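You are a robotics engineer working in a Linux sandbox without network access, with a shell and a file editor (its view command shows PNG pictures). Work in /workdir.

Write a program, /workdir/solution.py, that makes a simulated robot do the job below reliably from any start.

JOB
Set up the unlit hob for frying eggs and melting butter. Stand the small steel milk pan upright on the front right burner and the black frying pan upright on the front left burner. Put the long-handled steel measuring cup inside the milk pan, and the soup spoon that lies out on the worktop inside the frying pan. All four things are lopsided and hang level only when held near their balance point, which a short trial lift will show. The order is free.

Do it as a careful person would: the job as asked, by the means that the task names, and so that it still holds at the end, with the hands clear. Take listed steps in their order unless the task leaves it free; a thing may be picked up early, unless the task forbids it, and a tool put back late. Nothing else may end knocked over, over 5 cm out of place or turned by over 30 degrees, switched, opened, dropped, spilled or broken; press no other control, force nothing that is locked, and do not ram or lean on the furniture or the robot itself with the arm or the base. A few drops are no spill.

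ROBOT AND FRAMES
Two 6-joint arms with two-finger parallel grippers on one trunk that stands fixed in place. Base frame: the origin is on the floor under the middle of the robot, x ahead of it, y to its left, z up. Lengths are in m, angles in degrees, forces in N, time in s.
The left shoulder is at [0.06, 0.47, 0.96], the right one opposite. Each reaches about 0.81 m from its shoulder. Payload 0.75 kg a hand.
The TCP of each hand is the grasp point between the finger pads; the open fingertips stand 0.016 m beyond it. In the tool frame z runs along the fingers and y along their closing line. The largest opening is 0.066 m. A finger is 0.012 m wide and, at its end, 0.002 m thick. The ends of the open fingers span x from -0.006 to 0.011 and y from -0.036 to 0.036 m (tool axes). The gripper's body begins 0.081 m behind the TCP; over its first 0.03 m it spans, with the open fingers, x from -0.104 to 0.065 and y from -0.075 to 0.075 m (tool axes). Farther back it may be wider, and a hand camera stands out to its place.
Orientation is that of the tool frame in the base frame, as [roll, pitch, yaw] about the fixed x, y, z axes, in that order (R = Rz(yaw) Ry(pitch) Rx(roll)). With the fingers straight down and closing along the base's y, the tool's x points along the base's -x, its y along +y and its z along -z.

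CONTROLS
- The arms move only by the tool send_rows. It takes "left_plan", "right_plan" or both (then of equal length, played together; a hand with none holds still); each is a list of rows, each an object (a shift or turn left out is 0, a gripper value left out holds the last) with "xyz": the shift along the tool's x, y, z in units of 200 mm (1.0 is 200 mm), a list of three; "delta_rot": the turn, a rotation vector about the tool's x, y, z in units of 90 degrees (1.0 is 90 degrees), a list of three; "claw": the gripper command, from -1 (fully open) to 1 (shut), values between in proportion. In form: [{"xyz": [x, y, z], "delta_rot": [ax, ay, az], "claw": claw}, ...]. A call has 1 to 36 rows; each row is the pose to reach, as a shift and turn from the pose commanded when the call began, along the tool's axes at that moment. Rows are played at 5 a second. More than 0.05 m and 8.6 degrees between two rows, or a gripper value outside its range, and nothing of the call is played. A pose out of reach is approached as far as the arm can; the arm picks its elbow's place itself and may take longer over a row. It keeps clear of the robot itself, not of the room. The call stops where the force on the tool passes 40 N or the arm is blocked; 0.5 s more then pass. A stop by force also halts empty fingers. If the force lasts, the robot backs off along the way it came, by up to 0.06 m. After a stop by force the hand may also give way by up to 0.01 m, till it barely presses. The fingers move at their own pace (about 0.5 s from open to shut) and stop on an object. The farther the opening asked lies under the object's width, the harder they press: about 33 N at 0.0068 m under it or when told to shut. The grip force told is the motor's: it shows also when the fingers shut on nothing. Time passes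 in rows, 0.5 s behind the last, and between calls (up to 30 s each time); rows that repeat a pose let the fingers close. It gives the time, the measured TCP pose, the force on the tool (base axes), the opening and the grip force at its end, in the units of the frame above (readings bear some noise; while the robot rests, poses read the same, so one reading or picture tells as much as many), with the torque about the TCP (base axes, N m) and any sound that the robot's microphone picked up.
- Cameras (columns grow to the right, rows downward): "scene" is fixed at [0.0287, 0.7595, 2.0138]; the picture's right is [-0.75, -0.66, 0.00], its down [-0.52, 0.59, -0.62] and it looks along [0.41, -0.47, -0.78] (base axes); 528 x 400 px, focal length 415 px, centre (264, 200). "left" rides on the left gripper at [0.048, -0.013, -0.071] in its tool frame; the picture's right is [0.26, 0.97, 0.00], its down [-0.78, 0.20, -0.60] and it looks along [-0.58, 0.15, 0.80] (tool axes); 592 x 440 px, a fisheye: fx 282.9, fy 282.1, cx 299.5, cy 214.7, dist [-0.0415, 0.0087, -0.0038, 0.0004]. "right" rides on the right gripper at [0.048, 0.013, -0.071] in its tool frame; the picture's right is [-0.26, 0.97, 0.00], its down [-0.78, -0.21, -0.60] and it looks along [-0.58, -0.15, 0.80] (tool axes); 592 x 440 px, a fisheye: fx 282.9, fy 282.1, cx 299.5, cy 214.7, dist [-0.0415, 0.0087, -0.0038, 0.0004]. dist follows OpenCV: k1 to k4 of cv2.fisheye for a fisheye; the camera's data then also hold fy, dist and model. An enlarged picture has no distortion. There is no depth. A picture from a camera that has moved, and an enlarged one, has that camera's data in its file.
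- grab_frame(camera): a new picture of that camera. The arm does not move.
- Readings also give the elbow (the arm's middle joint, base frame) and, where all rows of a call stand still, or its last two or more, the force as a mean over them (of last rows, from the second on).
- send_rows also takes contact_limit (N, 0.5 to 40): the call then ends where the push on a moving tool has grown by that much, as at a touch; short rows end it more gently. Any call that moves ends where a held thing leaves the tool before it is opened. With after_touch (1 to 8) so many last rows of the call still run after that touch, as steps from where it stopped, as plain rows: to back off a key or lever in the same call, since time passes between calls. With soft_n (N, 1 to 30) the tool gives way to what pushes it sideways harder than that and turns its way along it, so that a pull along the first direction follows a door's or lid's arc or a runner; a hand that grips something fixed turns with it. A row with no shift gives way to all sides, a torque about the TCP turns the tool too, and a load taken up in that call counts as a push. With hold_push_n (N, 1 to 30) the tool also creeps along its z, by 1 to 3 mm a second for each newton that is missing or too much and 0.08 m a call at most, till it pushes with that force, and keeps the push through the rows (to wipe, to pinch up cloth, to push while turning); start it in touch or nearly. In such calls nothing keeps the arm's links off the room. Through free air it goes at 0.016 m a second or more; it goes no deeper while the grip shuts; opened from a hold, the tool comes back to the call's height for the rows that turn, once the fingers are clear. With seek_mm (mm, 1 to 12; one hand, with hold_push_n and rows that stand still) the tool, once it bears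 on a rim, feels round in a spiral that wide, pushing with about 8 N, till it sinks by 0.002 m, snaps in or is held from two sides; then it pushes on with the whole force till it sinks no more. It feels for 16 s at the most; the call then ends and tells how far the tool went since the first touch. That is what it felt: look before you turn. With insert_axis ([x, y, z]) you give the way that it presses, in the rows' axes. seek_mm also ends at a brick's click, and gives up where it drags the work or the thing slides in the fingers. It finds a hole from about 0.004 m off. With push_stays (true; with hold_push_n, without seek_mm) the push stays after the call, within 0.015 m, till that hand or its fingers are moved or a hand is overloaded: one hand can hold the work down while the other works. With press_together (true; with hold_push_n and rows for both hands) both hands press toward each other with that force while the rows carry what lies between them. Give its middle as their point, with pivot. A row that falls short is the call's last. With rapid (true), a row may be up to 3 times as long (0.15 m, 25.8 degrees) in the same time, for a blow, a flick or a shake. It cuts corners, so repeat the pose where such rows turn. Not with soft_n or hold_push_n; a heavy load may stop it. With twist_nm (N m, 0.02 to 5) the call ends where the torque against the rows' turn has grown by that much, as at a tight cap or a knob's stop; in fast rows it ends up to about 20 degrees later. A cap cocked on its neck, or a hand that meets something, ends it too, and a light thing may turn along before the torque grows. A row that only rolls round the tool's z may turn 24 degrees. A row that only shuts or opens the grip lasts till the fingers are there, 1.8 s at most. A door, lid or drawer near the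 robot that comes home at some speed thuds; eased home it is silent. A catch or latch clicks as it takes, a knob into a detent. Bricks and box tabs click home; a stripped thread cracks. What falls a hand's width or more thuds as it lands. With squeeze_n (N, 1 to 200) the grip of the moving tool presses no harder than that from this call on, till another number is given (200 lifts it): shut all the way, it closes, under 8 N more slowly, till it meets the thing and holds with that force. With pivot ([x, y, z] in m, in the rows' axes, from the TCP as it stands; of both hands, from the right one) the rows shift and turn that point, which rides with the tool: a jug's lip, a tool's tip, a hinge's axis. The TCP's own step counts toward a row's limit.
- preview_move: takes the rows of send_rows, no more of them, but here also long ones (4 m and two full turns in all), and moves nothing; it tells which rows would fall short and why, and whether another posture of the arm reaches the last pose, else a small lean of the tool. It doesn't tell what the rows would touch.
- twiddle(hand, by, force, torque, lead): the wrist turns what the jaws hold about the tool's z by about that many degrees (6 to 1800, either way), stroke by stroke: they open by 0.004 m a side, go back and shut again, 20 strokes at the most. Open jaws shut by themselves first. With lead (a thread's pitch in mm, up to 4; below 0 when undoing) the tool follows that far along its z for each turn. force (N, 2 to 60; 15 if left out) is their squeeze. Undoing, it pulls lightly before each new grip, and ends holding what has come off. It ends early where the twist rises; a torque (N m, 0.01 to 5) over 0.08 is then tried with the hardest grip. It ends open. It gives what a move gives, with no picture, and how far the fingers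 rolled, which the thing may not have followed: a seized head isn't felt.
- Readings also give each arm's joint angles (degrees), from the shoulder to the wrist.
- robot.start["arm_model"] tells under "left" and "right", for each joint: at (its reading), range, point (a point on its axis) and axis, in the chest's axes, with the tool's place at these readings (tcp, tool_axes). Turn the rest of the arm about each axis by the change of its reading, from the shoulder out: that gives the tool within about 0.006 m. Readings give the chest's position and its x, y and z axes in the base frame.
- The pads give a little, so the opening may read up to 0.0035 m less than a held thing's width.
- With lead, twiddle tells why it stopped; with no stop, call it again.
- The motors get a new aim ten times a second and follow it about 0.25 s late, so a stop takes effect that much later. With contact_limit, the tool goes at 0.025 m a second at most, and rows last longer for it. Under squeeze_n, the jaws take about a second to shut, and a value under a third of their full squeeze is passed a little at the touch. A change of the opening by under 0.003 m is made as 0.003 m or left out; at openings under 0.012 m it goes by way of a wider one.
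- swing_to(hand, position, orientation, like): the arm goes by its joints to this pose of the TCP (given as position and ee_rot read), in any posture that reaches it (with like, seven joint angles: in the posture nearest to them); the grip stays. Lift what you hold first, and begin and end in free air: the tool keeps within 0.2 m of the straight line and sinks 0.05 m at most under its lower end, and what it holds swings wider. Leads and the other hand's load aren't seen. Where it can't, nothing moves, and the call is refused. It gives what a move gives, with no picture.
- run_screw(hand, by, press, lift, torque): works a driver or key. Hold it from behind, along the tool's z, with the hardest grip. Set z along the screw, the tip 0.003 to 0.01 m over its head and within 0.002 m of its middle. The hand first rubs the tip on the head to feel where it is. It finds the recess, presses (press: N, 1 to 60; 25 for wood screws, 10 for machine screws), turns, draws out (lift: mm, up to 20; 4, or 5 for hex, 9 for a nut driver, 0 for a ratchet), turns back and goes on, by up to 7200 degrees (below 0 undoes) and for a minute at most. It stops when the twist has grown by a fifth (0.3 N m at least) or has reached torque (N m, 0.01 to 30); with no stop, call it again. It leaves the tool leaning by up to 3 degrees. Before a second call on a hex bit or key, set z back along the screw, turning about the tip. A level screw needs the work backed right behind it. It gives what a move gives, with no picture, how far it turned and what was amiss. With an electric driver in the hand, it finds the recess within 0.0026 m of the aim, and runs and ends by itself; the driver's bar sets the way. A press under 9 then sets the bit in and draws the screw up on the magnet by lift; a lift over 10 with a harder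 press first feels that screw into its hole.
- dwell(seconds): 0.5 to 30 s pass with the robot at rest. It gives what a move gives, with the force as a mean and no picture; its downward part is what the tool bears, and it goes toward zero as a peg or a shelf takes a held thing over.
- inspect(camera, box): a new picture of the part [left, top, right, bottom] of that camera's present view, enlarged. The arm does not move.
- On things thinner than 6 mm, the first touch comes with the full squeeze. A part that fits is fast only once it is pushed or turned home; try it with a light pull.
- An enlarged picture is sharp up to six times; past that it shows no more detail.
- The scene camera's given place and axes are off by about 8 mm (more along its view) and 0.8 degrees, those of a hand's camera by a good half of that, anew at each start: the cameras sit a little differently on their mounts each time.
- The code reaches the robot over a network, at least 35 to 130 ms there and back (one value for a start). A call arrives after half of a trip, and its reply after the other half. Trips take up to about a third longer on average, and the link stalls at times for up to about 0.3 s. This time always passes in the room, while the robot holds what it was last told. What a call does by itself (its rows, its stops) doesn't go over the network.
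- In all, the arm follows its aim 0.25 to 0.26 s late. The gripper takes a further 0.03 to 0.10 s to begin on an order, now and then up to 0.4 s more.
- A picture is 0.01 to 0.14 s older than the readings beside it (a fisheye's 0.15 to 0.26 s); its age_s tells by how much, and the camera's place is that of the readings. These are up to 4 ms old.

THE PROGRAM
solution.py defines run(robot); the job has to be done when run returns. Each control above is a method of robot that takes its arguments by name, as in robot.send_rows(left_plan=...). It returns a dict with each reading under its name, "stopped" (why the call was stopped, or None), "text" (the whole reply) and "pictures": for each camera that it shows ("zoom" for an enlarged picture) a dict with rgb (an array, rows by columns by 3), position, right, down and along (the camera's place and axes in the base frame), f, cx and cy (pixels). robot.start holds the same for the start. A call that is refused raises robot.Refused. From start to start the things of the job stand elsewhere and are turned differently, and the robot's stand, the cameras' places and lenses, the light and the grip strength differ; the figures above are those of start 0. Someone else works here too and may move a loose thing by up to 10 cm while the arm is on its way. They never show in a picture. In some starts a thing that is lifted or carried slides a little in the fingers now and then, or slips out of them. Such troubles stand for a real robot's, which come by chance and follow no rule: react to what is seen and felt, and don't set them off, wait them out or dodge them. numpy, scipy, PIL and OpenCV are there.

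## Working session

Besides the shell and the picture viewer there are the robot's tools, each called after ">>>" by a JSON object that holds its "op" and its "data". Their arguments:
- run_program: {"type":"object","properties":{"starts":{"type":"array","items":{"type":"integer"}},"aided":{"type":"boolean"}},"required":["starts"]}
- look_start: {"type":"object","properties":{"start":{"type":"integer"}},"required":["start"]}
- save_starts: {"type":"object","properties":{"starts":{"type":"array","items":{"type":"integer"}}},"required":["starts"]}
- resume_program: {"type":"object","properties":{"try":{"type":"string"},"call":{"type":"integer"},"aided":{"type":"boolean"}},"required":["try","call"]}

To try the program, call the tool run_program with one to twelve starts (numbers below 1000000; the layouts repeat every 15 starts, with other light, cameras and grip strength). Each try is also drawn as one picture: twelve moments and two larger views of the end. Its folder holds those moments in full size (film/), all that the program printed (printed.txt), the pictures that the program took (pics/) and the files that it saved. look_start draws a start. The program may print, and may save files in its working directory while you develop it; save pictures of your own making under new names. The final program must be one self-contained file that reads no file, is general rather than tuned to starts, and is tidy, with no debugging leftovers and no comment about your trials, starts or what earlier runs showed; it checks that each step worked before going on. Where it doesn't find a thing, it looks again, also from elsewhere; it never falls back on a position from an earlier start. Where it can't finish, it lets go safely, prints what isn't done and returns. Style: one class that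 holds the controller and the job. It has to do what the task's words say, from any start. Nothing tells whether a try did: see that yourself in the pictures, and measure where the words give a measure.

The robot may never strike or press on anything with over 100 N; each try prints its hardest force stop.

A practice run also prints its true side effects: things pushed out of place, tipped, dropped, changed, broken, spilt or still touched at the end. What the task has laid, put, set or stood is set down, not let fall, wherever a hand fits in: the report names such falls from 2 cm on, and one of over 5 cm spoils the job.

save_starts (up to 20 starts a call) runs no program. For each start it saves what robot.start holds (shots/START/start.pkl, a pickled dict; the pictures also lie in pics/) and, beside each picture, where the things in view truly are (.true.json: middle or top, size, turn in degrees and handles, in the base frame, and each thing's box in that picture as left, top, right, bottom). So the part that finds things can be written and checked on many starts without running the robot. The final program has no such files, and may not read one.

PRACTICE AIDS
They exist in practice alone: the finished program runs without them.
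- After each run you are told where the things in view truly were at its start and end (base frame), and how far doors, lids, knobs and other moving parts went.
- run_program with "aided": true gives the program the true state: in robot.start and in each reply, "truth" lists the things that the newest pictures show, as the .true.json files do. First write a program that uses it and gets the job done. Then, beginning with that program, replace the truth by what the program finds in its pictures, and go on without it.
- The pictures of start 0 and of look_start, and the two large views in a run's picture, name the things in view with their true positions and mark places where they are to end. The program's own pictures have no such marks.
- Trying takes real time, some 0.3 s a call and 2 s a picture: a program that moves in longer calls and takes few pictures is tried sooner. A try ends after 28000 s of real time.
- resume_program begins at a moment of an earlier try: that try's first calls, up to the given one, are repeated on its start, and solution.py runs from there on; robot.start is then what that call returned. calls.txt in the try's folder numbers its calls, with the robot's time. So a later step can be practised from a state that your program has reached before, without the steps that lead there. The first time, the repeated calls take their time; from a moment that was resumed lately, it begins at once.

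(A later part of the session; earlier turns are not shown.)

>>> {"op": "run_program", "data": {"starts": [1089,7,41,62], "aided": true}}

```text
start 1089: the program ran to its end; ended at 211 s after 206 calls; force stops 0; side effects: none; picture: runs/032_start1089/film.png
truly, at the start (base frame, m): milk pan middle [0.309, -0.407, 0.959], turned 95.0 degrees; front right burner top [0.535, -0.26, 0.957], turned -90.0 degrees; frying pan middle [0.5, 0.547, 0.948], turned 90.0 degrees; front left burner top [0.535, 0.19, 0.957], turned -90.0 degrees; measuring cup middle [0.328, -0.816, 0.936], turned -110.0 degrees; soup spoon middle [0.298, 0.609, 0.919], turned -79.0 degrees; back left burner knob middle [0.398, 0.031, 0.93], turned to 0.0 degrees (shut 0.0, open 180.0); front left burner knob middle [0.398, 0.097, 0.93], turned to 0.0 degrees (shut 0.0, open 180.0); back right burner knob middle [0.398, -0.101, 0.93], turned to 0.0 degrees (shut 0.0, open 180.0); front right burner knob middle [0.398, -0.167, 0.93], turned to 0.0 degrees (shut 0.0, open 180.0); middle burner knob middle [0.398, -0.035, 0.93], turned to 0.0 degrees (shut 0.0, open 180.0); oven function knob middle [0.266, 0.035, 0.812], turned to 0.0 degrees (shut 0.0, open 180.0); oven temperature knob middle [0.266, -0.155, 0.812], turned to 0.0 degrees (shut 0.0, open 290.0); front left burner cap middle [0.535, 0.19, 0.938], turned -90.0 degrees; front right burner cap middle [0.535, -0.26, 0.938], turned -90.0 degrees; left pan support middle [0.64, 0.188, 0.938], turned -90.0 degrees
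truly, at the end (base frame, m): milk pan middle [0.459, -0.258, 1.006], turned 178.0 degrees; frying pan middle [0.535, 0.267, 0.995], turned 86.0 degrees; front left burner top [0.535, 0.19, 0.957], turned -90.0 degrees; measuring cup middle [0.328, -0.816, 0.936], turned -110.0 degrees; soup spoon middle [0.298, 0.609, 0.919], turned -79.0 degrees
truly, parts that move: back left burner knob turns from 0 (shut) to 180 (open) degrees: 0 at the start, 0 to 0 on the way, 0 at the end; front left burner knob turns from 0 (shut) to 180 (open) degrees: 0 at the start, 0 to 0 on the way, 0 at the end; back right burner knob turns from 0 (shut) to 180 (open) degrees: 0 at the start, 0 to 0 on the way, 0 at the end; front right burner knob turns from 0 (shut) to 180 (open) degrees: 0 at the start, 0 to 0 on the way, 0 at the end; middle burner knob turns from 0 (shut) to 180 (open) degrees: 0 at the start, 0 to 0 on the way, 0 at the end; oven function knob turns from 0 (shut) to 180 (open) degrees: 0 at the start, 0 to 0 on the way, 0 at the end; oven temperature knob turns from 0 (shut) to 290 (open) degrees: 0 at the start, 0 to 0 on the way, 0 at the end; kettle switch turns from 0 (shut) to 14 (open) degrees: -0 at the start, -0 to -0 on the way, -0 at the end
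provoke frying pan d 0.043 z 0.981 11 0.0069
fail firmly_held frying pan t 65
fail carry frying pan t 65
provoke milk pan d 0.001 z 0.988 4 0.0048
fail firmly_held milk pan t 187
fail firmly_held milk pan t 189
fail firmly_held milk pan t 191
fail firmly_held milk pan t 192

start 7: the program ran to its end; ended at 242 s after 215 calls; force stops 0; side effects: none; picture: runs/032_start7/film.png
truly, at the start (base frame, m): milk pan middle [0.398, -0.477, 0.959], turned 178.0 degrees; front right burner top [0.585, -0.26, 0.957], turned -90.0 degrees; frying pan middle [0.55, 0.547, 0.948], turned 90.0 degrees; front left burner top [0.585, 0.19, 0.957], turned -90.0 degrees; measuring cup middle [0.471, -0.762, 0.936], turned -47.0 degrees; soup spoon middle [0.348, 0.62, 0.919], turned 85.0 degrees; front left burner knob middle [0.448, 0.097, 0.93], turned to 0.0 degrees (shut 0.0, open 180.0); back left burner knob middle [0.448, 0.031, 0.93], turned to 0.0 degrees (shut 0.0, open 180.0); back right burner knob middle [0.448, -0.101, 0.93], turned to 0.0 degrees (shut 0.0, open 180.0); front right burner knob middle [0.448, -0.167, 0.93], turned to 0.0 degrees (shut 0.0, open 180.0); middle burner knob middle [0.448, -0.035, 0.93], turned to 0.0 degrees (shut 0.0, open 180.0); oven temperature knob middle [0.316, -0.155, 0.812], turned to 0.0 degrees (shut 0.0, open 290.0); oven function knob middle [0.316, 0.035, 0.812], turned to -0.0 degrees (shut 0.0, open 180.0); front left burner cap middle [0.585, 0.19, 0.938], turned -90.0 degrees; front right burner cap middle [0.585, -0.26, 0.938], turned -90.0 degrees
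truly, at the end (base frame, m): milk pan middle [0.501, -0.262, 1.006], turned -175.0 degrees; front right burner top [0.585, -0.26, 0.957], turned -90.0 degrees; frying pan middle [0.594, 0.265, 0.995], turned 84.0 degrees; front left burner top [0.585, 0.19, 0.957], turned -90.0 degrees; measuring cup middle [0.471, -0.762, 0.936], turned -47.0 degrees; soup spoon middle [0.348, 0.62, 0.919], turned 85.0 degrees
truly, parts that move: front left burner knob turns from 0 (shut) to 180 (open) degrees: 0 at the start, 0 to 0 on the way, 0 at the end; back left burner knob turns from 0 (shut) to 180 (open) degrees: 0 at the start, 0 to 0 on the way, 0 at the end; back right burner knob turns from 0 (shut) to 180 (open) degrees: 0 at the start, 0 to 0 on the way, 0 at the end; front right burner knob turns from 0 (shut) to 180 (open) degrees: 0 at the start, 0 to 0 on the way, 0 at the end; middle burner knob turns from 0 (shut) to 180 (open) degrees: 0 at the start, 0 to 0 on the way, 0 at the end; oven temperature knob turns from 0 (shut) to 290 (open) degrees: 0 at the start, 0 to 0 on the way, 0 at the end; oven function knob turns from 0 (shut) to 180 (open) degrees: -0 at the start, -0 to -0 on the way, -0 at the end; kettle switch turns from 0 (shut) to 14 (open) degrees: 0 at the start, 0 to 0 on the way, 0 at the end
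provoke frying pan d 0.001 z 0.978 8 0.0057
fail firmly_held frying pan t 74
fail carry frying pan t 74
provoke milk pan d -0.026 z 0.987 4 0.0053
fail firmly_held milk pan t 212
fail firmly_held milk pan t 214
fail firmly_held milk pan t 216
fail firmly_held milk pan t 217

start 41: the program ran to its end; ended at 344 s after 329 calls; force stops 0; side effects: none; picture: runs/032_start41/film.png
truly, at the start (base frame, m): milk pan middle [0.416, -0.51, 0.959], turned 174.0 degrees; front right burner top [0.585, -0.26, 0.957], turned -90.0 degrees; frying pan middle [0.55, 0.547, 0.948], turned 90.0 degrees; front left burner top [0.585, 0.19, 0.957], turned -90.0 degrees; measuring cup middle [0.368, -0.732, 0.936], turned 156.0 degrees; soup spoon middle [0.341, 0.562, 0.919], turned -77.0 degrees; front right burner knob middle [0.448, -0.167, 0.93], turned to 0.0 degrees (shut 0.0, open 180.0); back right burner knob middle [0.448, -0.101, 0.93], turned to 0.0 degrees (shut 0.0, open 180.0); front left burner knob middle [0.448, 0.097, 0.93], turned to 0.0 degrees (shut 0.0, open 180.0); back left burner knob middle [0.448, 0.031, 0.93], turned to 0.0 degrees (shut 0.0, open 180.0); middle burner knob middle [0.448, -0.035, 0.93], turned to 0.0 degrees (shut 0.0, open 180.0); oven temperature knob middle [0.316, -0.155, 0.812], turned to -0.0 degrees (shut 0.0, open 290.0); oven function knob middle [0.316, 0.035, 0.812], turned to -0.0 degrees (shut 0.0, open 180.0); front right burner cap middle [0.585, -0.26, 0.938], turned -90.0 degrees; front left burner cap middle [0.585, 0.19, 0.938], turned -90.0 degrees; right pan support middle [0.69, -0.258, 0.938], turned -90.0 degrees
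truly, at the end (base frame, m): milk pan middle [0.501, -0.257, 1.006], turned -180.0 degrees; front right burner top [0.585, -0.26, 0.957], turned -90.0 degrees; frying pan middle [0.584, 0.265, 0.995], turned 89.0 degrees; front left burner top [0.585, 0.187, 0.957], turned -90.0 degrees; measuring cup middle [0.368, -0.732, 0.936], turned 156.0 degrees; soup spoon middle [0.341, 0.562, 0.919], turned -77.0 degrees
truly, parts that move: front right burner knob turns from 0 (shut) to 180 (open) degrees: 0 at the start, 0 to 0 on the way, 0 at the end; back right burner knob turns from 0 (shut) to 180 (open) degrees: 0 at the start, 0 to 0 on the way, 0 at the end; front left burner knob turns from 0 (shut) to 180 (open) degrees: 0 at the start, 0 to 0 on the way, 0 at the end; back left burner knob turns from 0 (shut) to 180 (open) degrees: 0 at the start, 0 to 0 on the way, 0 at the end; middle burner knob turns from 0 (shut) to 180 (open) degrees: 0 at the start, 0 to 0 on the way, 0 at the end; oven temperature knob turns from 0 (shut) to 290 (open) degrees: -0 at the start, -0 to -0 on the way, -0 at the end; oven function knob turns from 0 (shut) to 180 (open) degrees: -0 at the start, -0 to -0 on the way, -0 at the end; built-in fridge door turns from 0 (shut) to 90 (open) degrees: 0 at the start, 0 to 0 on the way, 0 at the end
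fail firmly_held frying pan t 56
fail lift frying pan t 56
fail firmly_held frying pan t 92
fail carry frying pan t 92
provoke frying pan d 0.127 z 0.987 4 0.0075
fail firmly_held frying pan t 143
fail carry frying pan t 143
provoke milk pan d 0.026 z 0.987 4 0.0054
fail firmly_held milk pan t 273
fail carry milk pan t 273

start 62: the program ran to its end; ended at 270 s after 258 calls; force stops 0; side effects: none; picture: runs/032_start62/film.png
truly, at the start (base frame, m): milk pan middle [0.506, -0.51, 0.959], turned -5.0 degrees; front right burner top [0.585, -0.26, 0.957], turned -90.0 degrees; frying pan middle [0.55, 0.547, 0.948], turned 90.0 degrees; front left burner top [0.585, 0.19, 0.957], turned -90.0 degrees; measuring cup middle [0.468, -0.691, 0.936], turned -145.0 degrees; soup spoon middle [0.351, 0.702, 0.919], turned -72.0 degrees; front left burner knob middle [0.448, 0.097, 0.93], turned to 0.0 degrees (shut 0.0, open 180.0); back left burner knob middle [0.448, 0.031, 0.93], turned to 0.0 degrees (shut 0.0, open 180.0); middle burner knob middle [0.448, -0.035, 0.93], turned to 0.0 degrees (shut 0.0, open 180.0); oven function knob middle [0.316, 0.035, 0.812], turned to 0.0 degrees (shut 0.0, open 180.0); back right burner knob middle [0.448, -0.101, 0.93], turned to 0.0 degrees (shut 0.0, open 180.0); front left burner cap middle [0.585, 0.19, 0.938], turned -90.0 degrees; front right burner knob middle [0.448, -0.167, 0.93], turned to 0.0 degrees (shut 0.0, open 180.0); oven temperature knob middle [0.316, -0.155, 0.812], turned to -0.0 degrees (shut 0.0, open 290.0)
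truly, at the end (base frame, m): milk pan middle [0.581, -0.336, 1.006], turned -89.0 degrees; frying pan middle [0.585, 0.268, 0.995], turned 89.0 degrees; front left burner top [0.585, 0.189, 0.957], turned -90.0 degrees; measuring cup middle [0.468, -0.691, 0.936], turned -145.0 degrees; soup spoon middle [0.351, 0.702, 0.919], turned -72.0 degrees
truly, parts that move: front left burner knob turns from 0 (shut) to 180 (open) degrees: 0 at the start, 0 to 0 on the way, 0 at the end; back left burner knob turns from 0 (shut) to 180 (open) degrees: 0 at the start, 0 to 0 on the way, 0 at the end; middle burner knob turns from 0 (shut) to 180 (open) degrees: 0 at the start, 0 to 0 on the way, 0 at the end; oven function knob turns from 0 (shut) to 180 (open) degrees: 0 at the start, 0 to 0 on the way, 0 at the end; back right burner knob turns from 0 (shut) to 180 (open) degrees: 0 at the start, 0 to 0 on the way, 0 at the end; front right burner knob turns from 0 (shut) to 180 (open) degrees: 0 at the start, 0 to 0 on the way, 0 at the end; oven temperature knob turns from 0 (shut) to 290 (open) degrees: -0 at the start, -0 to -0 on the way, -0 at the end; kettle switch turns from 0 (shut) to 14 (open) degrees: 0 at the start, 0 to 0 on the way, 0 at the end
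provoke frying pan d 0.090 z 0.988 11 0.012
fail firmly_held frying pan t 67
fail carry frying pan t 67
provoke milk pan d 0.061 z 0.983 4 0.0081
fail firmly_held milk pan t 184
fail carry milk pan t 184
STOP 186.7 stopped in row 5 (right hand): the held thing left the tool; the comma
fail track milk pan t 207
fail reach milk pan t 207
```

```bash
cd /workdir; grep -v "fix " runs/032_start41/say.txt | awk '/> lift frying/{p=1} /> look_for|> reach/{p=0} p||/PLAN/' | cut -c1-250 | sed 's/cpu.*//' | head -90
```

```text
PLAN frying pan r 0.110 az   35 tilt 33 yaw   90>  90 cost 0.78
 > lift frying pan
      grip 0 #45 t 54 at [0.4975, 0.5677, 0.9317] lag [1.0 0.5 9.6 | 0.6 -1.4 -0.6] F [7.9, 3.7, 2.4] open 0.0031
      play 3 #46 t 55 at [0.4917, 0.5672, 0.9421] lag [7.0 0.6 29.2 | 1.3 -4.0 0.3] F [0.9, -1.3, -17.0] open 0.0034 
      play 2 #47 t 56 at [0.4931, 0.5683, 0.9596] lag [5.2 -0.8 26.3 | 0.9 -3.3 0.2] F [-0.3, -0.9, -12.3] open 0.0099 
  < firmly_held frying pan FAIL [0.16, 0.07, 0.2, 0.06, 0.24, 0.28, 0.13, 0.25, 0.41, 0.21, 0.09, 0.08, 0.06] #49 err [-6.9, 17.9, 23.7] yaw 3.8 tilt 1.5/1 truth [0.553, 0.532, 0.95, 86.0, 0.909, 0.99] slide 0 droop [0.0, 0.0, 0.0] 
  < lift frying pan FAIL [] #49 err [-6.9, 17.9, 23.7] yaw 3.8 tilt 1.5/1 truth [0.553, 0.532, 0.95, 86.0, 0.909, 0.99] slide 0 droop [0.0, 0.0, 0.0] 
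 > give_up_load frying pan
      play 2 #50 t 58 at [0.4952, 0.569, 0.9563] lag [1.3 -2.1 6.0 | 0.1 -0.9 -0.2] F [11.4, 9.3, 11.4] open 0.0024 
      play 2 #51 t 59 at [0.4961, 0.5699, 0.9552] lag [-0.8 -3.3 -5.9 | -0.2 0.4 -0.5] F [1.1, 7.2, 16.3] open 0.0024 
      play 2 #52 t 60 at [0.4963, 0.5709, 0.9538] lag [-2.6 -5.1 -16.9 | -0.1 2.1 -1.0] F [4.3, 11.2, 29.7] open 0.0024 
  < give_up_load frying pan ok [] #52 err [-5.2, 22.6, 21.9] yaw 7.7 tilt 1.3/4 truth [0.554, 0.531, 0.949, 83.0, 0.894, 1.004] slide 0 droop [0.0, 0.0, 0.0] 
  before opening frying pan [0.554, 0.531, 0.949] 83.0 tilt 4 #53 t 60 at [0.4963, 0.5709, 0.9538] lag [-2.6 -5.1 -16.9 | -0.1 2.1 -1.0] F [4.3, 11.2, 29.7] open 0.0024
  before opening soup spoon [0.341, 0.562, 0.919] -77.0 tilt 0 #53 t 60 at [0.4963, 0.5709, 0.9538] lag [-2.6 -5.1 -16.9 | -0.1 2.1 -1.0] F [4.3, 11.2, 29.7] open 0.0024
      grip 0.028 #54 t 62 at [0.4931, 0.5658, 0.9361] lag [0.7 -0.1 0.5 | -0.1 -0.3 0.2] F [1.6, 2.3, 5.3] open 0.0286
      play 7 #55 t 64 at [0.4725, 0.5934, 0.9822] lag [2.0 2.0 20.8 | 1.0 -2.4 0.1] F [0.4, -1.1, -10.4] open 0.0286 
  < try_to_place frying pan FAIL [] #56 err [-6.2, 24.6, 22.9] yaw 8.7 tilt 1.3/0 truth [0.555, 0.529, 0.948, 82.0, 0.91, 0.986]  
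PLAN frying pan r 0.110 az   35 tilt 33 yaw   83>  90 cost 1.29
 > lift frying pan
      grip 0 #77 t 87 at [0.5054, 0.5584, 0.935] lag [0.9 -0.3 1.6 | 0.1 -0.7 -0.5] F [1.6, 1.9, 7.9] open 0.0031
      play 4 #78 t 88 at [0.5023, 0.5581, 0.9422] lag [5.9 0.4 30.2 | 0.8 -4.0 -0.0] F [0.7, 0.8, -16.3] open 0.0034 
      play 2 #79 t 90 at [0.5034, 0.5581, 0.96] lag [4.4 0.1 30.3 | 0.8 -4.0 -0.0] F [0.5, -0.2, -16.7] open 0.0031 
  < firmly_held frying pan ok [0.63, 0.56, 0.63, 0.26, 0.63] #81 err [0.1, 2.4, 0.0] yaw -0.1 tilt 1.4/2 truth [0.553, 0.524, 0.971, 78.0, 0.929, 1.013] slide -1 droop [0.0, 2.0, 4.0] 
  < lift frying pan ok [] #81 err [0.1, 2.4, 0.0] yaw -0.1 tilt 1.4/2 truth [0.553, 0.524, 0.971, 78.0, 0.929, 1.013] slide -1 droop [0.0, 2.0, 4.0] 
 > carry frying pan
      play 4 #82 t 92 at [0.5021, 0.5438, 1.0121] lag [2.4 -3.8 27.3 | 0.7 -3.6 -0.4] F [0.7, 1.3, -14.0] open 0.0037 
  < firmly_held frying pan FAIL [0.2, 0.16, 0.25, 0.14, 0.27, 0.26, 0.15, 0.12, 0.12, 0.25, 0.07, 0.1, 0.06] #84 err [-5.9, 12.2, 39.8] yaw 0.1 tilt 0.5/14 truth [0.558, 0.501, 0.985, 79.0, 0.89, 1.081] slide -1 droop [0.0, 2.0, 4.0] 
  < carry frying pan FAIL [] #84 err [-5.9, 12.2, 39.8] yaw 0.1 tilt 0.5/14 truth [0.558, 0.501, 0.985, 79.0, 0.89, 1.081] slide -1 droop [0.0, 2.0, 4.0] 
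 > give_up_load frying pan
      play 2 #85 t 94 at [0.5027, 0.5436, 1.005] lag [1.2 -3.9 10.5 | -0.0 -1.8 -0.4] F [9.4, 4.3, 3.0] open 0.0037 
      play 2 #86 t 95 at [0.5023, 0.5433, 0.9967] lag [1.4 -3.3 3.8 | -0.3 -1.1 -0.3] F [2.8, 1.4, 4.3] open 0.0034 
      play 2 #87 t 96 at [0.5022, 0.5434, 0.9813] lag [1.8 -2.9 4.2 | -0.4 -0.7 -0.3] F [2.5, 2.8, 4.3] open 0.0031 
      play 2 #88 t 97 at [0.5006, 0.543, 0.9645] lag [2.0 -2.7 3.8 | -0.4 -0.8 -0.2] F [3.2, 1.6, 3.6] open 0.0027 
      play 2 #89 t 98 at [0.5035, 0.5427, 0.9614] lag [-1.2 -2.2 -9.6 | -0.1 0.8 -0.2] F [-0.8, 2.6, 18.3] open 0.0027 
      play 2 #90 t 99 at [0.5045, 0.5455, 0.958] lag [-2.9 -4.1 -20.6 | -0.0 2.4 -0.6] F [-3.0, 5.9, 28.6] open 0.0024 
      play 2 #91 t 100 at [0.5054, 0.5473, 0.9538] lag [-5.2 -6.8 -29.2 | -0.2 3.8 -1.2] F [-7.5, 6.7, 31.1] open 0.0031 
  < give_up_load frying pan ok [] #91 err [-2.8, 21.8, 19.2] yaw 6.1 tilt 2.9/9 truth [0.558, 0.496, 0.95, 74.0, 0.875, 1.025] slide -1 droop [0.0, 2.0, 4.0] 
  before opening frying pan [0.558, 0.496, 0.95] 74.0 tilt 9 #92 t 100 at [0.5054, 0.5473, 0.9538] lag [-5.2 -6.8 -29.2 | -0.2 3.8 -1.2] F [-7.5, 6.7, 31.1] open 0.0031
  before opening soup spoon [0.341, 0.562, 0.919] -77.0 tilt 0 #92 t 100 at [0.5054, 0.5473, 0.9538] lag [-5.2 -6.8 -29.2 | -0.2 3.8 -1.2] F [-7.5, 6.7, 31.1] open 0.0031
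      grip 0.028 #93 t 101 at [0.5029, 0.5388, 0.9313] lag [-2.4 1.6 -6.8 | 0.4 0.9 -0.1] F [3.0, 2.8, 15.6] open 0.0286
      play 7 #94 t 103 at [0.4864, 0.5682, 0.975] lag [0.8 2.3 22.7 | 1.2 -2.7 0.0] F [0.1, -1.4, -10.3] open 0.0282 
  < try_to_place frying pan FAIL [] #95 err [-1.8, 23.8, 21.2] yaw 6.1 tilt 2.9/0 truth [0.557, 0.494, 0.948, 74.0, 0.91, 0.986]  
PLAN frying pan r 0.110 az   45 tilt 33 yaw   74>  90 cost 1.73
 > lift frying pan
      grip 0 #119 t 129 at [0.494, 0.5231, 0.9338] lag [2.5 -0.0 3.2 | -0.0 -0.5 0.0] F [-3.8, -1.0, 3.9] open 0.0024
      play 3 #120 t 130 at [0.4912, 0.5221, 0.9435] lag [5.5 0.6 26.8 | 0.6 -4.0 -0.1] F [-0.1, 1.1, -16.2] open 0.0027 
      play 2 #121 t 132 at [0.4919, 0.5223, 0.9568] lag [4.5 0.1 28.8 | 0.5 -4.2 0.0] F [3.3, 1.3, -16.0] open 0.0031 
  < firmly_held frying pan ok [0.65, 0.56, 0.65, 0.21, 0.4] #123 err [1.3, 3.7, -1.3] yaw 0.3 tilt 5.2/6 truth [0.556, 0.491, 0.964, 73.0, 0.908, 1.019] slide 0 droop [-3.0, -0.0, -0.0] 
  < lift frying pan ok [] #123 err [1.3, 3.7, -1.3] yaw 0.3 tilt 5.2/6 truth [0.556, 0.491, 0.964, 73.0, 0.908, 1.019] slide 0 droop [-3.0, -0.0, -0.0] 
 > carry frying pan
      play 4 #124 t 134 at [0.4895, 0.5249, 1.0122] lag [0.2 -1.1 23.8 | 0.4 -3.9 -0.2] F [0.8, -1.7, -14.1] open 0.0068 
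PROVOKE frying pan d 0.127 z 0.987 4 0.0075
  < firmly_held frying pan FAIL [0.05, -0.03, 0.1, 0.02, 0.19, 0.24, 0.01, 0.09, 0.13, 0.26, -0.01, 0.08, -0.01, 0.12, 0.25, 0.07, 0.11, 0.1, 0.12, 0.18] #133 err [0.1, 17.2, 51.0] yaw 6.3 tilt 1.2/20 truth [0.555, 0.481, 0.98, 67.0, 0.892, 1.068] sl
  < carry frying pan FAIL [] #133 err [0.1, 17.2, 51.0] yaw 6.3 tilt 1.2/20 truth [0.555, 0.481, 0.98, 67.0, 0.892, 1.068] slide 0 droop [-3.0, -0.0, -0.0] 
 > give_up_load frying pan
      play 2 #134 t 146 at [0.4903, 0.5276, 1.0075] lag [0.4 -3.2 6.9 | -0.4 -1.1 0.2] F [7.1, 4.5, 3.0] open 0.0065 
      play 2 #135 t 147 at [0.4895, 0.5274, 0.9964] lag [1.8 -4.0 2.9 | -0.6 -0.6 0.1] F [2.0, 4.5, 4.6] open 0.0054 
      play 2 #136 t 149 at [0.4895, 0.5259, 0.9804] lag [2.2 -3.7 2.9 | -0.7 -0.7 -0.1] F [-0.8, 4.1, 4.8] open 0.0044 
      play 2 #137 t 150 at [0.488, 0.5255, 0.9637] lag [3.7 -3.7 3.1 | -0.6 -0.5 0.3] F [1.2, 4.1, 5.8] open 0.0034 
      play 2 #138 t 151 at [0.4899, 0.5247, 0.951] lag [1.8 -3.2 -1.4 | -0.5 -0.0 -0.2] F [-3.2, 4.0, 9.5] open 0.0037 
      play 1 #139 t 152 at [0.4919, 0.5216, 0.9447] lag [-0.3 0.3 -5.6 | 0.0 0.5 -0.3] F [2.7, 4.2, 11.5] open 0.0037 
      play 1 #140 t 153 at [0.493, 0.5199, 0.9402] lag [-2.0 4.5 -7.8 | 0.4 1.0 0.2] F [2.8, 0.5, 13.1] open 0.0037 
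      play 1 #141 t 153 at [0.4931, 0.5198, 0.937] lag [-3.3 8.0 -9.7 | 0.7 1.2 0.4] F [0.9, -3.6, 13.0] open 0.0041 
      play 1 #142 t 154 at [0.4921, 0.5233, 0.9333] lag [-3.7 8.0 -11.0 | 0.7 1.4 0.6] F [6.2, -0.7, 12.0] open 0.0037 
      play 1 #143 t 155 at [0.4915, 0.5243, 0.9308] lag [-4.0 8.3 -10.7 | 0.6 1.2 0.4] F [4.5, -1.3, 15.8] open 0.0041 
  < give_up_load frying pan ok [] #143 err [2.8, 2.0, -2.7] yaw 2.4 tilt 1.3/0 truth [0.553, 0.492, 0.948, 71.0, 0.91, 0.986] slide 0 droop [-3.0, -0.0, -0.0] 
  before opening frying pan [0.553, 0.492, 0.948] 71.0 tilt 0 #144 t 155 at [0.4915, 0.5243, 0.9308] lag [-4.0 8.3 -10.7 | 0.6 1.2 0.4] F [4.5, -1.3, 15.8] open 0.0041
  before opening soup spoon [0.341, 0.562, 0.919] -77.0 tilt 0 #144 t 155 at [0.4915, 0.5243, 0.9308] lag [-4.0 8.3 -10.7 | 0.6 1.2 0.4] F [4.5, -1.3, 15.8] open 0.0041
      grip 0.028 #145 t 156 at [0.4922, 0.5225, 0.9309] lag [-4.6 10.2 -10.7 | 1.1 1.1 -0.3] F [4.6, -3.0, 16.9] open 0.0258
      play 8 #146 t 159 at [0.4696, 0.5547, 0.9755] lag [2.8 1.8 18.6 | 1.2 -2.6 -0.0] F [-0.3, -1.6, -10.7] open 0.0279 
  < try_to_place frying pan FAIL [] #147 err [2.8, 2.0, -2.7] yaw 2.4 tilt 1.3/0 truth [0.553, 0.492, 0.948, 71.0, 0.91, 0.986]  
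PLAN frying pan r 0.110 az   35 tilt 33 yaw   71>  90 cost 2.19
 > lift frying pan
      grip 0 #170 t 186 at [0.5102, 0.5342, 0.9353] lag [0.5 -1.6 0.7 | -0.0 -0.4 -0.3] F [1.9, 1.5, 8.5] open 0.0034
      play 3 #171 t 187 at [0.5062, 0.5343, 0.9422] lag [5.8 -1.5 29.5 | 0.5 -3.8 -0.1] F [-1.8, -0.5, -16.3] open 0.0034 
      play 2 #172 t 188 at [0.507, 0.5343, 0.9589] lag [4.6 -1.7 31.0 | 0.5 -4.0 -0.2] F [0.6, 0.7, -16.0] open 0.0034 
  < firmly_held frying pan ok [0.64, 0.64, 0.64, 0.22, 0.37] #174 err [1.4, -0.6, -0.3] yaw 0.4 tilt 2.5/3 truth [0.55, 0.492, 0.968, 70.0, 0.924, 1.012] slide -1 droop [-1.0, 0.0, 1.0] 
  < lift frying pan ok [] #174 err [1.4, -0.6, -0.3] yaw 0.4 tilt 2.5/3 truth [0.55, 0.492, 0.968, 70.0, 0.924, 1.012] slide -1 droop [-1.0, 0.0, 1.0] 
 > carry frying pan
      play 4 #175 t 190 at [0.5033, 0.5371, 1.0033] lag [2.6 -2.3 31.8 | 0.4 -4.3 0.1] F [0.2, -1.2, -16.8] open 0.0037 
  < firmly_held frying pan ok [0.6] #177 err [0.4, -3.1, 1.8] yaw 0.3 tilt 0.4/0 truth [0.546, 0.495, 1.015, 70.0, 0.976, 1.055] slide -2 droop [-1.0, 0.0, 1.0] 
      play 3 #178 t 191 at [0.5095, 0.504, 1.0126] lag [0.5 -4.5 24.9 | -0.4 -3.7 0.2] F [22.3, 7.7, -2.4] open 0.0037 
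  < firmly_held frying pan ok [0.64] #180 err [0.1, -2.0, 0.7] yaw 0.1 tilt 1.0/1 truth [0.554, 0.464, 1.025, 73.0, 0.981, 1.068] slide -2 droop [-1.0, 0.0, 1.0] 
      play 3 #181 t 193 at [0.513, 0.4664, 1.008] lag [1.2 -5.1 25.8 | -0.5 -3.8 0.2] F [22.3, 5.0, -3.2] open 0.0037 
  < firmly_held frying pan ok [0.61] #183 err [0.8, -1.1, 0.4] yaw 0.4 tilt 0.1/0 truth [0.559, 0.43, 1.02, 76.0, 0.98, 1.06] slide -2 droop [-1.0, 0.0, 1.0] 
      play 3 #184 t 194 at [0.5184, 0.4273, 1.0101] lag [-0.6 -4.9 25.4 | -0.4 -3.7 0.3] F [23.6, 3.1, -3.3] open 0.0037 
  < firmly_held frying pan ok [0.62] #186 err [0.5, -1.4, 0.5] yaw 0.3 tilt 0.2/1 truth [0.566, 0.395, 1.022, 79.0, 0.982, 1.062] slide -2 droop [-1.0, 0.0, 1.0] 
      play 3 #187 t 196 at [0.522, 0.3875, 1.0078] lag [0.1 -4.1 27.0 | -0.8 -4.0 0.4] F [20.8, 1.0, -3.9] open 0.0037 
  < firmly_held frying pan ok [0.6] #189 err [-0.2, -2.5, 0.9] yaw 0.7 tilt 0.8/1 truth [0.572, 0.358, 1.02, 82.0, 0.979, 1.061] slide -2 droop [-2.0, 0.0, 0.0] 
      play 3 #190 t 197 at [0.5274, 0.3502, 1.0073] lag [-1.3 -3.3 27.7 | -1.1 -3.5 0.4] F [17.6, -1.8, -4.4] open 0.0037 
```

```bash
cd /workdir; for s in 1089 7 62; do echo == $s; grep -v "fix " runs/032_start$s/say.txt | awk '/PROVOKE/{p=1} /< try_to_place/{p=0} p' | sed -E 's/\[[-0-9., ]{40,}\]/[..]/; s/cpu.*//; s/ truth \[[^]]*\]//' | grep -v "soup\|measuring" | cut -c1-150; done | head -120
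```

```text
== 1089
PROVOKE frying pan d 0.043 z 0.981 11 0.0069
  < firmly_held frying pan FAIL [..] #61 err [-4.5, -2.9, 0.8] yaw -1.5 tilt 6.2/8 slide 3 droop [-6.0, 1.0, 4.0] 
  < carry frying pan FAIL [] #61 err [-4.5, -2.9, 0.8] yaw -1.5 tilt 6.2/8 slide 3 droop [-6.0, 1.0, 4.0] 
 > give_up_load frying pan
      play 5 #62 t 68 at [0.4309, 0.4704, 1.0328] lag [2.0 -1.5 22.9 | 0.1 -3.6 0.0] F [-3.5, -2.9, -15.5] open 0.0084 
      play 3 #63 t 70 at [0.4233, 0.507, 1.0416] lag [4.7 -0.9 12.7 | -0.6 -2.2 0.0] F [-14.4, -7.7, -12.8] open 0.0084 
      play 4 #64 t 71 at [0.4185, 0.5425, 1.0257] lag [4.1 0.3 11.7 | -0.1 -2.1 0.0] F [-13.4, -9.1, -10.0] open 0.0129 
  < give_up_load frying pan ok [] #64 err [-5.1, 2.0, 18.5] yaw 2.2 tilt 0.5/15 slide 3 droop [-6.0, 1.0, 4.0] 
  before opening frying pan [0.5, 0.522, 1.015] 86.0 tilt 15 #65 t 71 at [0.4185, 0.5425, 1.0257] lag [4.1 0.3 11.7 | -0.1 -2.1 0.0] F [-13.4, -9.1, -
      grip 0.028 #66 t 73 at [0.4207, 0.5422, 1.0287] lag [2.0 0.3 8.5 | 0.4 -1.3 -0.1] F [-9.9, -7.4, -4.9] open 0.0276
      play 6 #67 t 74 at [0.3993, 0.5775, 1.0731] lag [-2.6 -1.1 16.8 | 1.8 -2.1 -0.0] F [0.4, -1.8, -9.7] open 0.0276 
PROVOKE milk pan d 0.001 z 0.988 4 0.0048
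  < firmly_held milk pan ok [0.14, 0.13, 0.12, 0.23, 0.29, 0.64] #179 err [1.5, -2.5, -2.9] yaw -0.3 tilt 15.6/16 slide 2 droop [-4.0, 13.0, 4.0] 
      play 8 #180 t 187 at [0.3772, -0.3537, 1.0386] lag [2.4 2.3 8.4 | 0.7 -1.2 0.6] F [-13.1, -3.7, -10.8] open 0.0051 
  < firmly_held milk pan FAIL [0.64] #182 err [0.1, -2.9, -2.8] yaw 0.6 tilt 5.4/5 slide 2 droop [-5.0, 16.0, 5.0] 
      play 5 #183 t 189 at [0.4087, -0.3403, 1.0516] lag [1.9 3.8 9.3 | 0.7 -1.5 0.6] F [-14.8, -4.9, -11.4] open 0.0051 
  < firmly_held milk pan FAIL [0.64] #185 err [-0.1, -2.8, -1.9] yaw 0.9 tilt 6.1/6 slide 2 droop [-5.0, 17.0, 5.0] 
      play 6 #186 t 191 at [0.4607, -0.3148, 1.0502] lag [0.2 2.5 10.6 | 0.6 -1.5 0.7] F [-18.2, -6.4, -12.4] open 0.0051 
  < firmly_held milk pan FAIL [0.68] #188 err [0.2, -1.9, -2.1] yaw 0.9 tilt 5.7/6 slide 3 droop [-5.0, 17.0, 4.0] 
      play 2 #189 t 192 at [0.4763, -0.3062, 1.0487] lag [1.7 2.6 11.8 | 0.9 -1.4 0.6] F [-19.0, -6.5, -12.5] open 0.0051 
  < firmly_held milk pan FAIL [0.69] #191 err [-0.9, -2.9, -1.9] yaw 1.0 tilt 6.3/6 slide 2 droop [-5.0, 17.0, 4.0] 
  < carry milk pan ok [] #191 err [-0.9, -2.9, -1.9] yaw 1.0 tilt 6.3/6 slide 2 droop [-5.0, 17.0, 4.0] 
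 > set_down milk pan
      play 2 #192 t 193 at [0.4797, -0.3051, 1.0378] lag [-1.5 2.8 5.6 | 0.9 -1.0 0.5] F [3.6, -0.4, 3.2] open 0.0051 
      play 2 #193 t 194 at [0.4789, -0.3039, 1.0195] lag [-1.9 2.5 14.8 | 1.2 -1.8 0.3] F [13.1, 3.5, 2.0] open 0.0051 
      play 1 #194 t 195 at [0.4775, -0.3035, 1.0115] lag [-2.1 2.1 15.8 | 1.1 -1.9 0.1] F [15.6, 4.2, 4.3] open 0.0048 
      play 3 #195 t 196 at [0.4762, -0.3033, 1.0045] lag [-2.9 0.6 14.2 | 0.2 -1.8 0.1] F [19.5, 6.3, 6.3] open 0.0045 
      play 2 #196 t 197 at [0.4757, -0.3037, 1.0016] lag [-2.8 0.0 11.3 | 0.3 -1.5 0.2] F [18.8, 5.8, 8.4] open 0.0042 
      play 1 #197 t 198 at [0.4752, -0.3037, 1.0001] lag [-2.1 -0.6 10.4 | 0.3 -1.4 -0.2] F [16.7, 6.3, 8.3] open 0.0042 
  < set_down milk pan ok [] #197 err [-0.3, 1.8, -0.9] yaw 2.7 tilt 1.4/0 slide 0 droop [0.0, 0.0, 0.0] 
  before opening milk pan [0.459, -0.258, 1.006] 178.0 tilt 0 #198 t 198 at [0.4752, -0.3037, 1.0001] lag [-2.1 -0.6 10.4 | 0.3 -1.4 -0.2] F [16.7, 6.
      grip 0.028 #199 t 199 at [0.4746, -0.3044, 0.9959] lag [-1.5 0.1 14.6 | 0.6 -1.6 -0.2] F [14.0, 5.3, 3.3] open 0.0282
      play 6 #200 t 201 at [0.4748, -0.3047, 1.0684] lag [0.8 0.0 6.9 | 0.4 -0.7 -0.1] F [-17.2, -7.1, -10.5] open 0.0282 
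  < search milk pan ok [[], [0.62, 0.34, 0.18]] #203 err [-1.8, 2.3, 0.0] yaw -0.3 tilt 0.0/0  
== 7
PROVOKE frying pan d 0.001 z 0.978 8 0.0057
  < firmly_held frying pan FAIL [..] #68 err [-1.9, 3.3, 5.8] yaw -0.6 tilt 8.0/8 slide 5 droop [-8.0, 8.0, -5.0] 
  < carry frying pan FAIL [] #68 err [-1.9, 3.3, 5.8] yaw -0.6 tilt 8.0/8 slide 5 droop [-8.0, 8.0, -5.0] 
 > give_up_load frying pan
      play 2 #69 t 77 at [0.5117, 0.3863, 1.0084] lag [1.5 -2.3 14.0 | -0.7 -2.1 0.2] F [8.4, 1.1, 1.2] open 0.0057 
      play 1 #70 t 78 at [0.5119, 0.3861, 1.0052] lag [1.2 -1.8 11.2 | -0.6 -1.4 0.1] F [3.0, 0.4, -0.3] open 0.0053 
      play 1 #71 t 79 at [0.5102, 0.3858, 1.002] lag [2.0 -1.3 8.5 | -0.4 -1.2 -0.0] F [5.2, 1.0, 1.9] open 0.0047 
      play 1 #72 t 80 at [0.5098, 0.3864, 0.9959] lag [2.2 -1.5 8.2 | -0.5 -1.0 -0.1] F [-3.1, 1.0, 0.2] open 0.0038 
  < give_up_load frying pan ok [] #72 err [-1.2, 3.5, 1.0] yaw -1.4 tilt 7.7/6 slide 5 droop [-8.0, 8.0, -5.0] 
  before opening frying pan [0.569, 0.371, 0.991] 92.0 tilt 6 #73 t 80 at [0.5098, 0.3864, 0.9959] lag [2.2 -1.5 8.2 | -0.5 -1.0 -0.1] F [-3.1, 1.0, 0
      grip 0.028 #74 t 82 at [0.5099, 0.3861, 0.9958] lag [2.2 -1.2 8.3 | -0.4 -1.1 -0.1] F [-2.3, 1.6, 0.2] open 0.0279
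      play 6 #75 t 84 at [0.4857, 0.414, 1.0425] lag [-1.0 1.1 17.7 | 0.0 -2.2 0.3] F [2.5, -0.5, -6.4] open 0.0277 
PROVOKE milk pan d -0.026 z 0.987 4 0.0053
  < firmly_held milk pan FAIL [0.37, 0.38, 0.62] #186 err [-1.6, 1.4, 1.3] yaw 0.9 tilt 7.6/8 slide -1 droop [4.0, -11.0, -3.0] 
      play 5 #187 t 214 at [0.5225, -0.3627, 1.0434] lag [2.2 2.4 10.6 | 0.7 -1.4 0.0] F [-18.0, -4.2, -11.5] open 0.0053 
  < firmly_held milk pan FAIL [0.62] #189 err [-1.2, 0.3, 0.3] yaw 0.6 tilt 1.1/1 slide 0 droop [4.0, -11.0, -3.0] 
      play 3 #190 t 216 at [0.5397, -0.331, 1.0438] lag [0.9 3.1 10.5 | 0.4 -1.3 -0.4] F [-20.5, -6.2, -12.3] open 0.0053 
  < firmly_held milk pan FAIL [0.6] #192 err [-0.4, -0.3, -0.2] yaw 0.5 tilt 0.1/1 slide 1 droop [4.0, -11.0, -3.0] 
      play 2 #193 t 217 at [0.5475, -0.3134, 1.0414] lag [1.2 1.8 11.1 | 0.6 -1.7 -0.3] F [-19.6, -7.6, -11.8] open 0.0053 
  < firmly_held milk pan FAIL [0.6] #195 err [-1.5, 0.5, -0.1] yaw 0.9 tilt 0.4/1 slide 0 droop [4.0, -11.0, -3.0] 
  < carry milk pan ok [] #195 err [-1.5, 0.5, -0.1] yaw 0.9 tilt 0.4/1 slide 0 droop [4.0, -11.0, -3.0] 
 > set_down milk pan
      play 3 #196 t 219 at [0.5504, -0.313, 1.0265] lag [-2.6 1.9 23.1 | 1.1 -2.8 0.2] F [20.8, 7.6, 2.9] open 0.0053 
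      play 2 #197 t 220 at [0.5488, -0.3109, 1.0105] lag [-1.7 0.9 26.7 | 1.4 -3.3 0.2] F [22.4, 7.8, 2.2] open 0.0053 
      play 1 #198 t 220 at [0.5494, -0.3104, 1.0055] lag [-2.1 0.1 26.7 | 1.4 -3.3 0.2] F [23.3, 7.8, 3.4] open 0.0051 
      play 1 #199 t 221 at [0.5493, -0.3107, 1.005] lag [-2.1 -0.2 23.3 | 1.1 -2.9 0.2] F [22.1, 7.5, 4.6] open 0.0053 
      play 1 #200 t 222 at [0.5494, -0.3107, 1.0049] lag [-2.3 -0.6 20.0 | 0.9 -2.6 0.1] F [21.3, 7.4, 5.4] open 0.0051 
      play 1 #201 t 223 at [0.5487, -0.3113, 1.0046] lag [-1.7 -0.4 17.1 | 0.6 -1.9 0.2] F [21.1, 7.3, 7.5] open 0.0051 
      play 1 #202 t 224 at [0.5486, -0.3113, 1.0044] lag [-1.2 -0.4 13.7 | 0.2 -1.3 0.1] F [8.1, 2.3, 2.7] open 0.0049 
      play 4 #203 t 225 at [0.544, -0.3128, 1.0052] lag [-1.4 0.3 19.5 | 0.5 -2.2 0.1] F [21.5, 6.9, 4.9] open 0.0047 
      play 2 #204 t 227 at [0.5426, -0.3129, 1.0024] lag [-0.0 1.2 9.8 | 0.3 -1.2 0.3] F [16.1, 5.3, 10.2] open 0.0044 
      play 1 #205 t 228 at [0.5424, -0.3117, 1.0031] lag [1.1 0.9 7.1 | 0.1 -1.0 0.2] F [6.6, 1.2, 4.5] open 0.0042 
      play 1 #206 t 228 at [0.5426, -0.3115, 1.0029] lag [1.9 0.8 4.3 | -0.1 -0.7 0.2] F [-7.3, -4.7, 0.5] open 0.0042 
  < set_down milk pan ok [] #206 err [7.5, 5.5, 0.6] yaw -5.0 tilt 1.1/0 slide 0 droop [0.0, 0.0, 0.0] 
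  before opening milk pan [0.501, -0.262, 1.006] -175.0 tilt 0 #207 t 228 at [0.5426, -0.3115, 1.0029] lag [1.9 0.8 4.3 | -0.1 -0.7 0.2] F [-7.3, -4.7
      grip 0.028 #208 t 231 at [0.5427, -0.3115, 1.0028] lag [1.8 0.8 4.4 | -0.1 -0.7 0.2] F [2.4, 1.3, 2.0] open 0.0281
      play 7 #209 t 233 at [0.5314, -0.3006, 1.0707] lag [-0.7 -0.4 7.1 | 0.1 -1.0 0.2] F [-18.8, -9.0, -9.6] open 0.0281 
  < search milk pan ok [[], [0.65, 0.41]] #212 err [-0.8, 0.5, 0.0] yaw -0.0 tilt 0.0/0  
== 62
PROVOKE frying pan d 0.090 z 0.988 11 0.012
  < firmly_held frying pan FAIL [] #57 err [-0.5, 2.8, 12.4] yaw 1.5 tilt 0.9/13 slide -1 droop [-2.0, -0.0, 0.0] 
  < carry frying pan FAIL [] #57 err [-0.5, 2.8, 12.4] yaw 1.5 tilt 0.9/13 slide -1 droop [-2.0, -0.0, 0.0] 
 > give_up_load frying pan
  < give_up_load frying pan ok [] #57 err [-0.5, 2.8, 12.4] yaw 1.5 tilt 0.9/13 slide -1 droop [-2.0, -0.0, 0.0] 
  before opening frying pan [0.562, 0.462, 1.014] 88.0 tilt 13 #58 t 67 at [0.4854, 0.4913, 1.0127] lag [-1.8 -4.5 26.8 | -0.0 -3.6 0.0] F [18.3, 5.4,
      grip 0.028 #59 t 68 at [0.4853, 0.4898, 1.02] lag [-1.7 -3.0 19.5 | 0.6 -2.7 -0.2] F [7.0, 1.9, -4.1] open 0.0278
      play 6 #60 t 70 at [0.4665, 0.5208, 1.0727] lag [-3.1 0.4 19.5 | 0.9 -2.5 0.2] F [1.3, -1.4, -8.4] open 0.0278 
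PROVOKE milk pan d 0.061 z 0.983 4 0.0081
  < firmly_held milk pan FAIL [..] #172 err [5.2, 0.4, 61.1] yaw -10.1 tilt 0.8/30 slide 0 droop [3.0, 1.0, 3.0] 
  < carry milk pan FAIL [] #172 err [5.2, 0.4, 61.1] yaw -10.1 tilt 0.8/30 slide 0 droop [3.0, 1.0, 3.0] 
 > give_up_load milk pan
      play 5 #173 t 187 at [0.4665, -0.4997, 1.0569] lag [0.0 0.0 0.0 | 0.0 0.0 0.0] F [-2.1, 0.3, -1.8] open 0.0000 stopped in row 5 (right hand): th
  < give_up_load milk pan ok [] #173 err [6.0, 6.3, 103.5] yaw -5.7 tilt 0.9/0 slide 0 droop [3.0, 1.0, 3.0] 
  before opening milk pan [0.527, -0.493, 0.959] -19.0 tilt 0 #174 t 187 at [0.4665, -0.4997, 1.0569] lag [0.0 0.0 0.0 | 0.0 0.0 0.0] F [-2.1, 0.3, -1
      grip 0.028 #175 t 188 at [0.4665, -0.4997, 1.0569] lag [0.0 0.0 0.0 | 0.0 0.0 0.0] F [-1.7, 1.6, -1.4] open 0.0281
      play 7 #176 t 190 at [0.4521, -0.507, 1.1202] lag [-2.5 0.1 11.2 | -0.3 -1.3 -0.0] F [0.0, 0.5, -9.8] open 0.0281 
```

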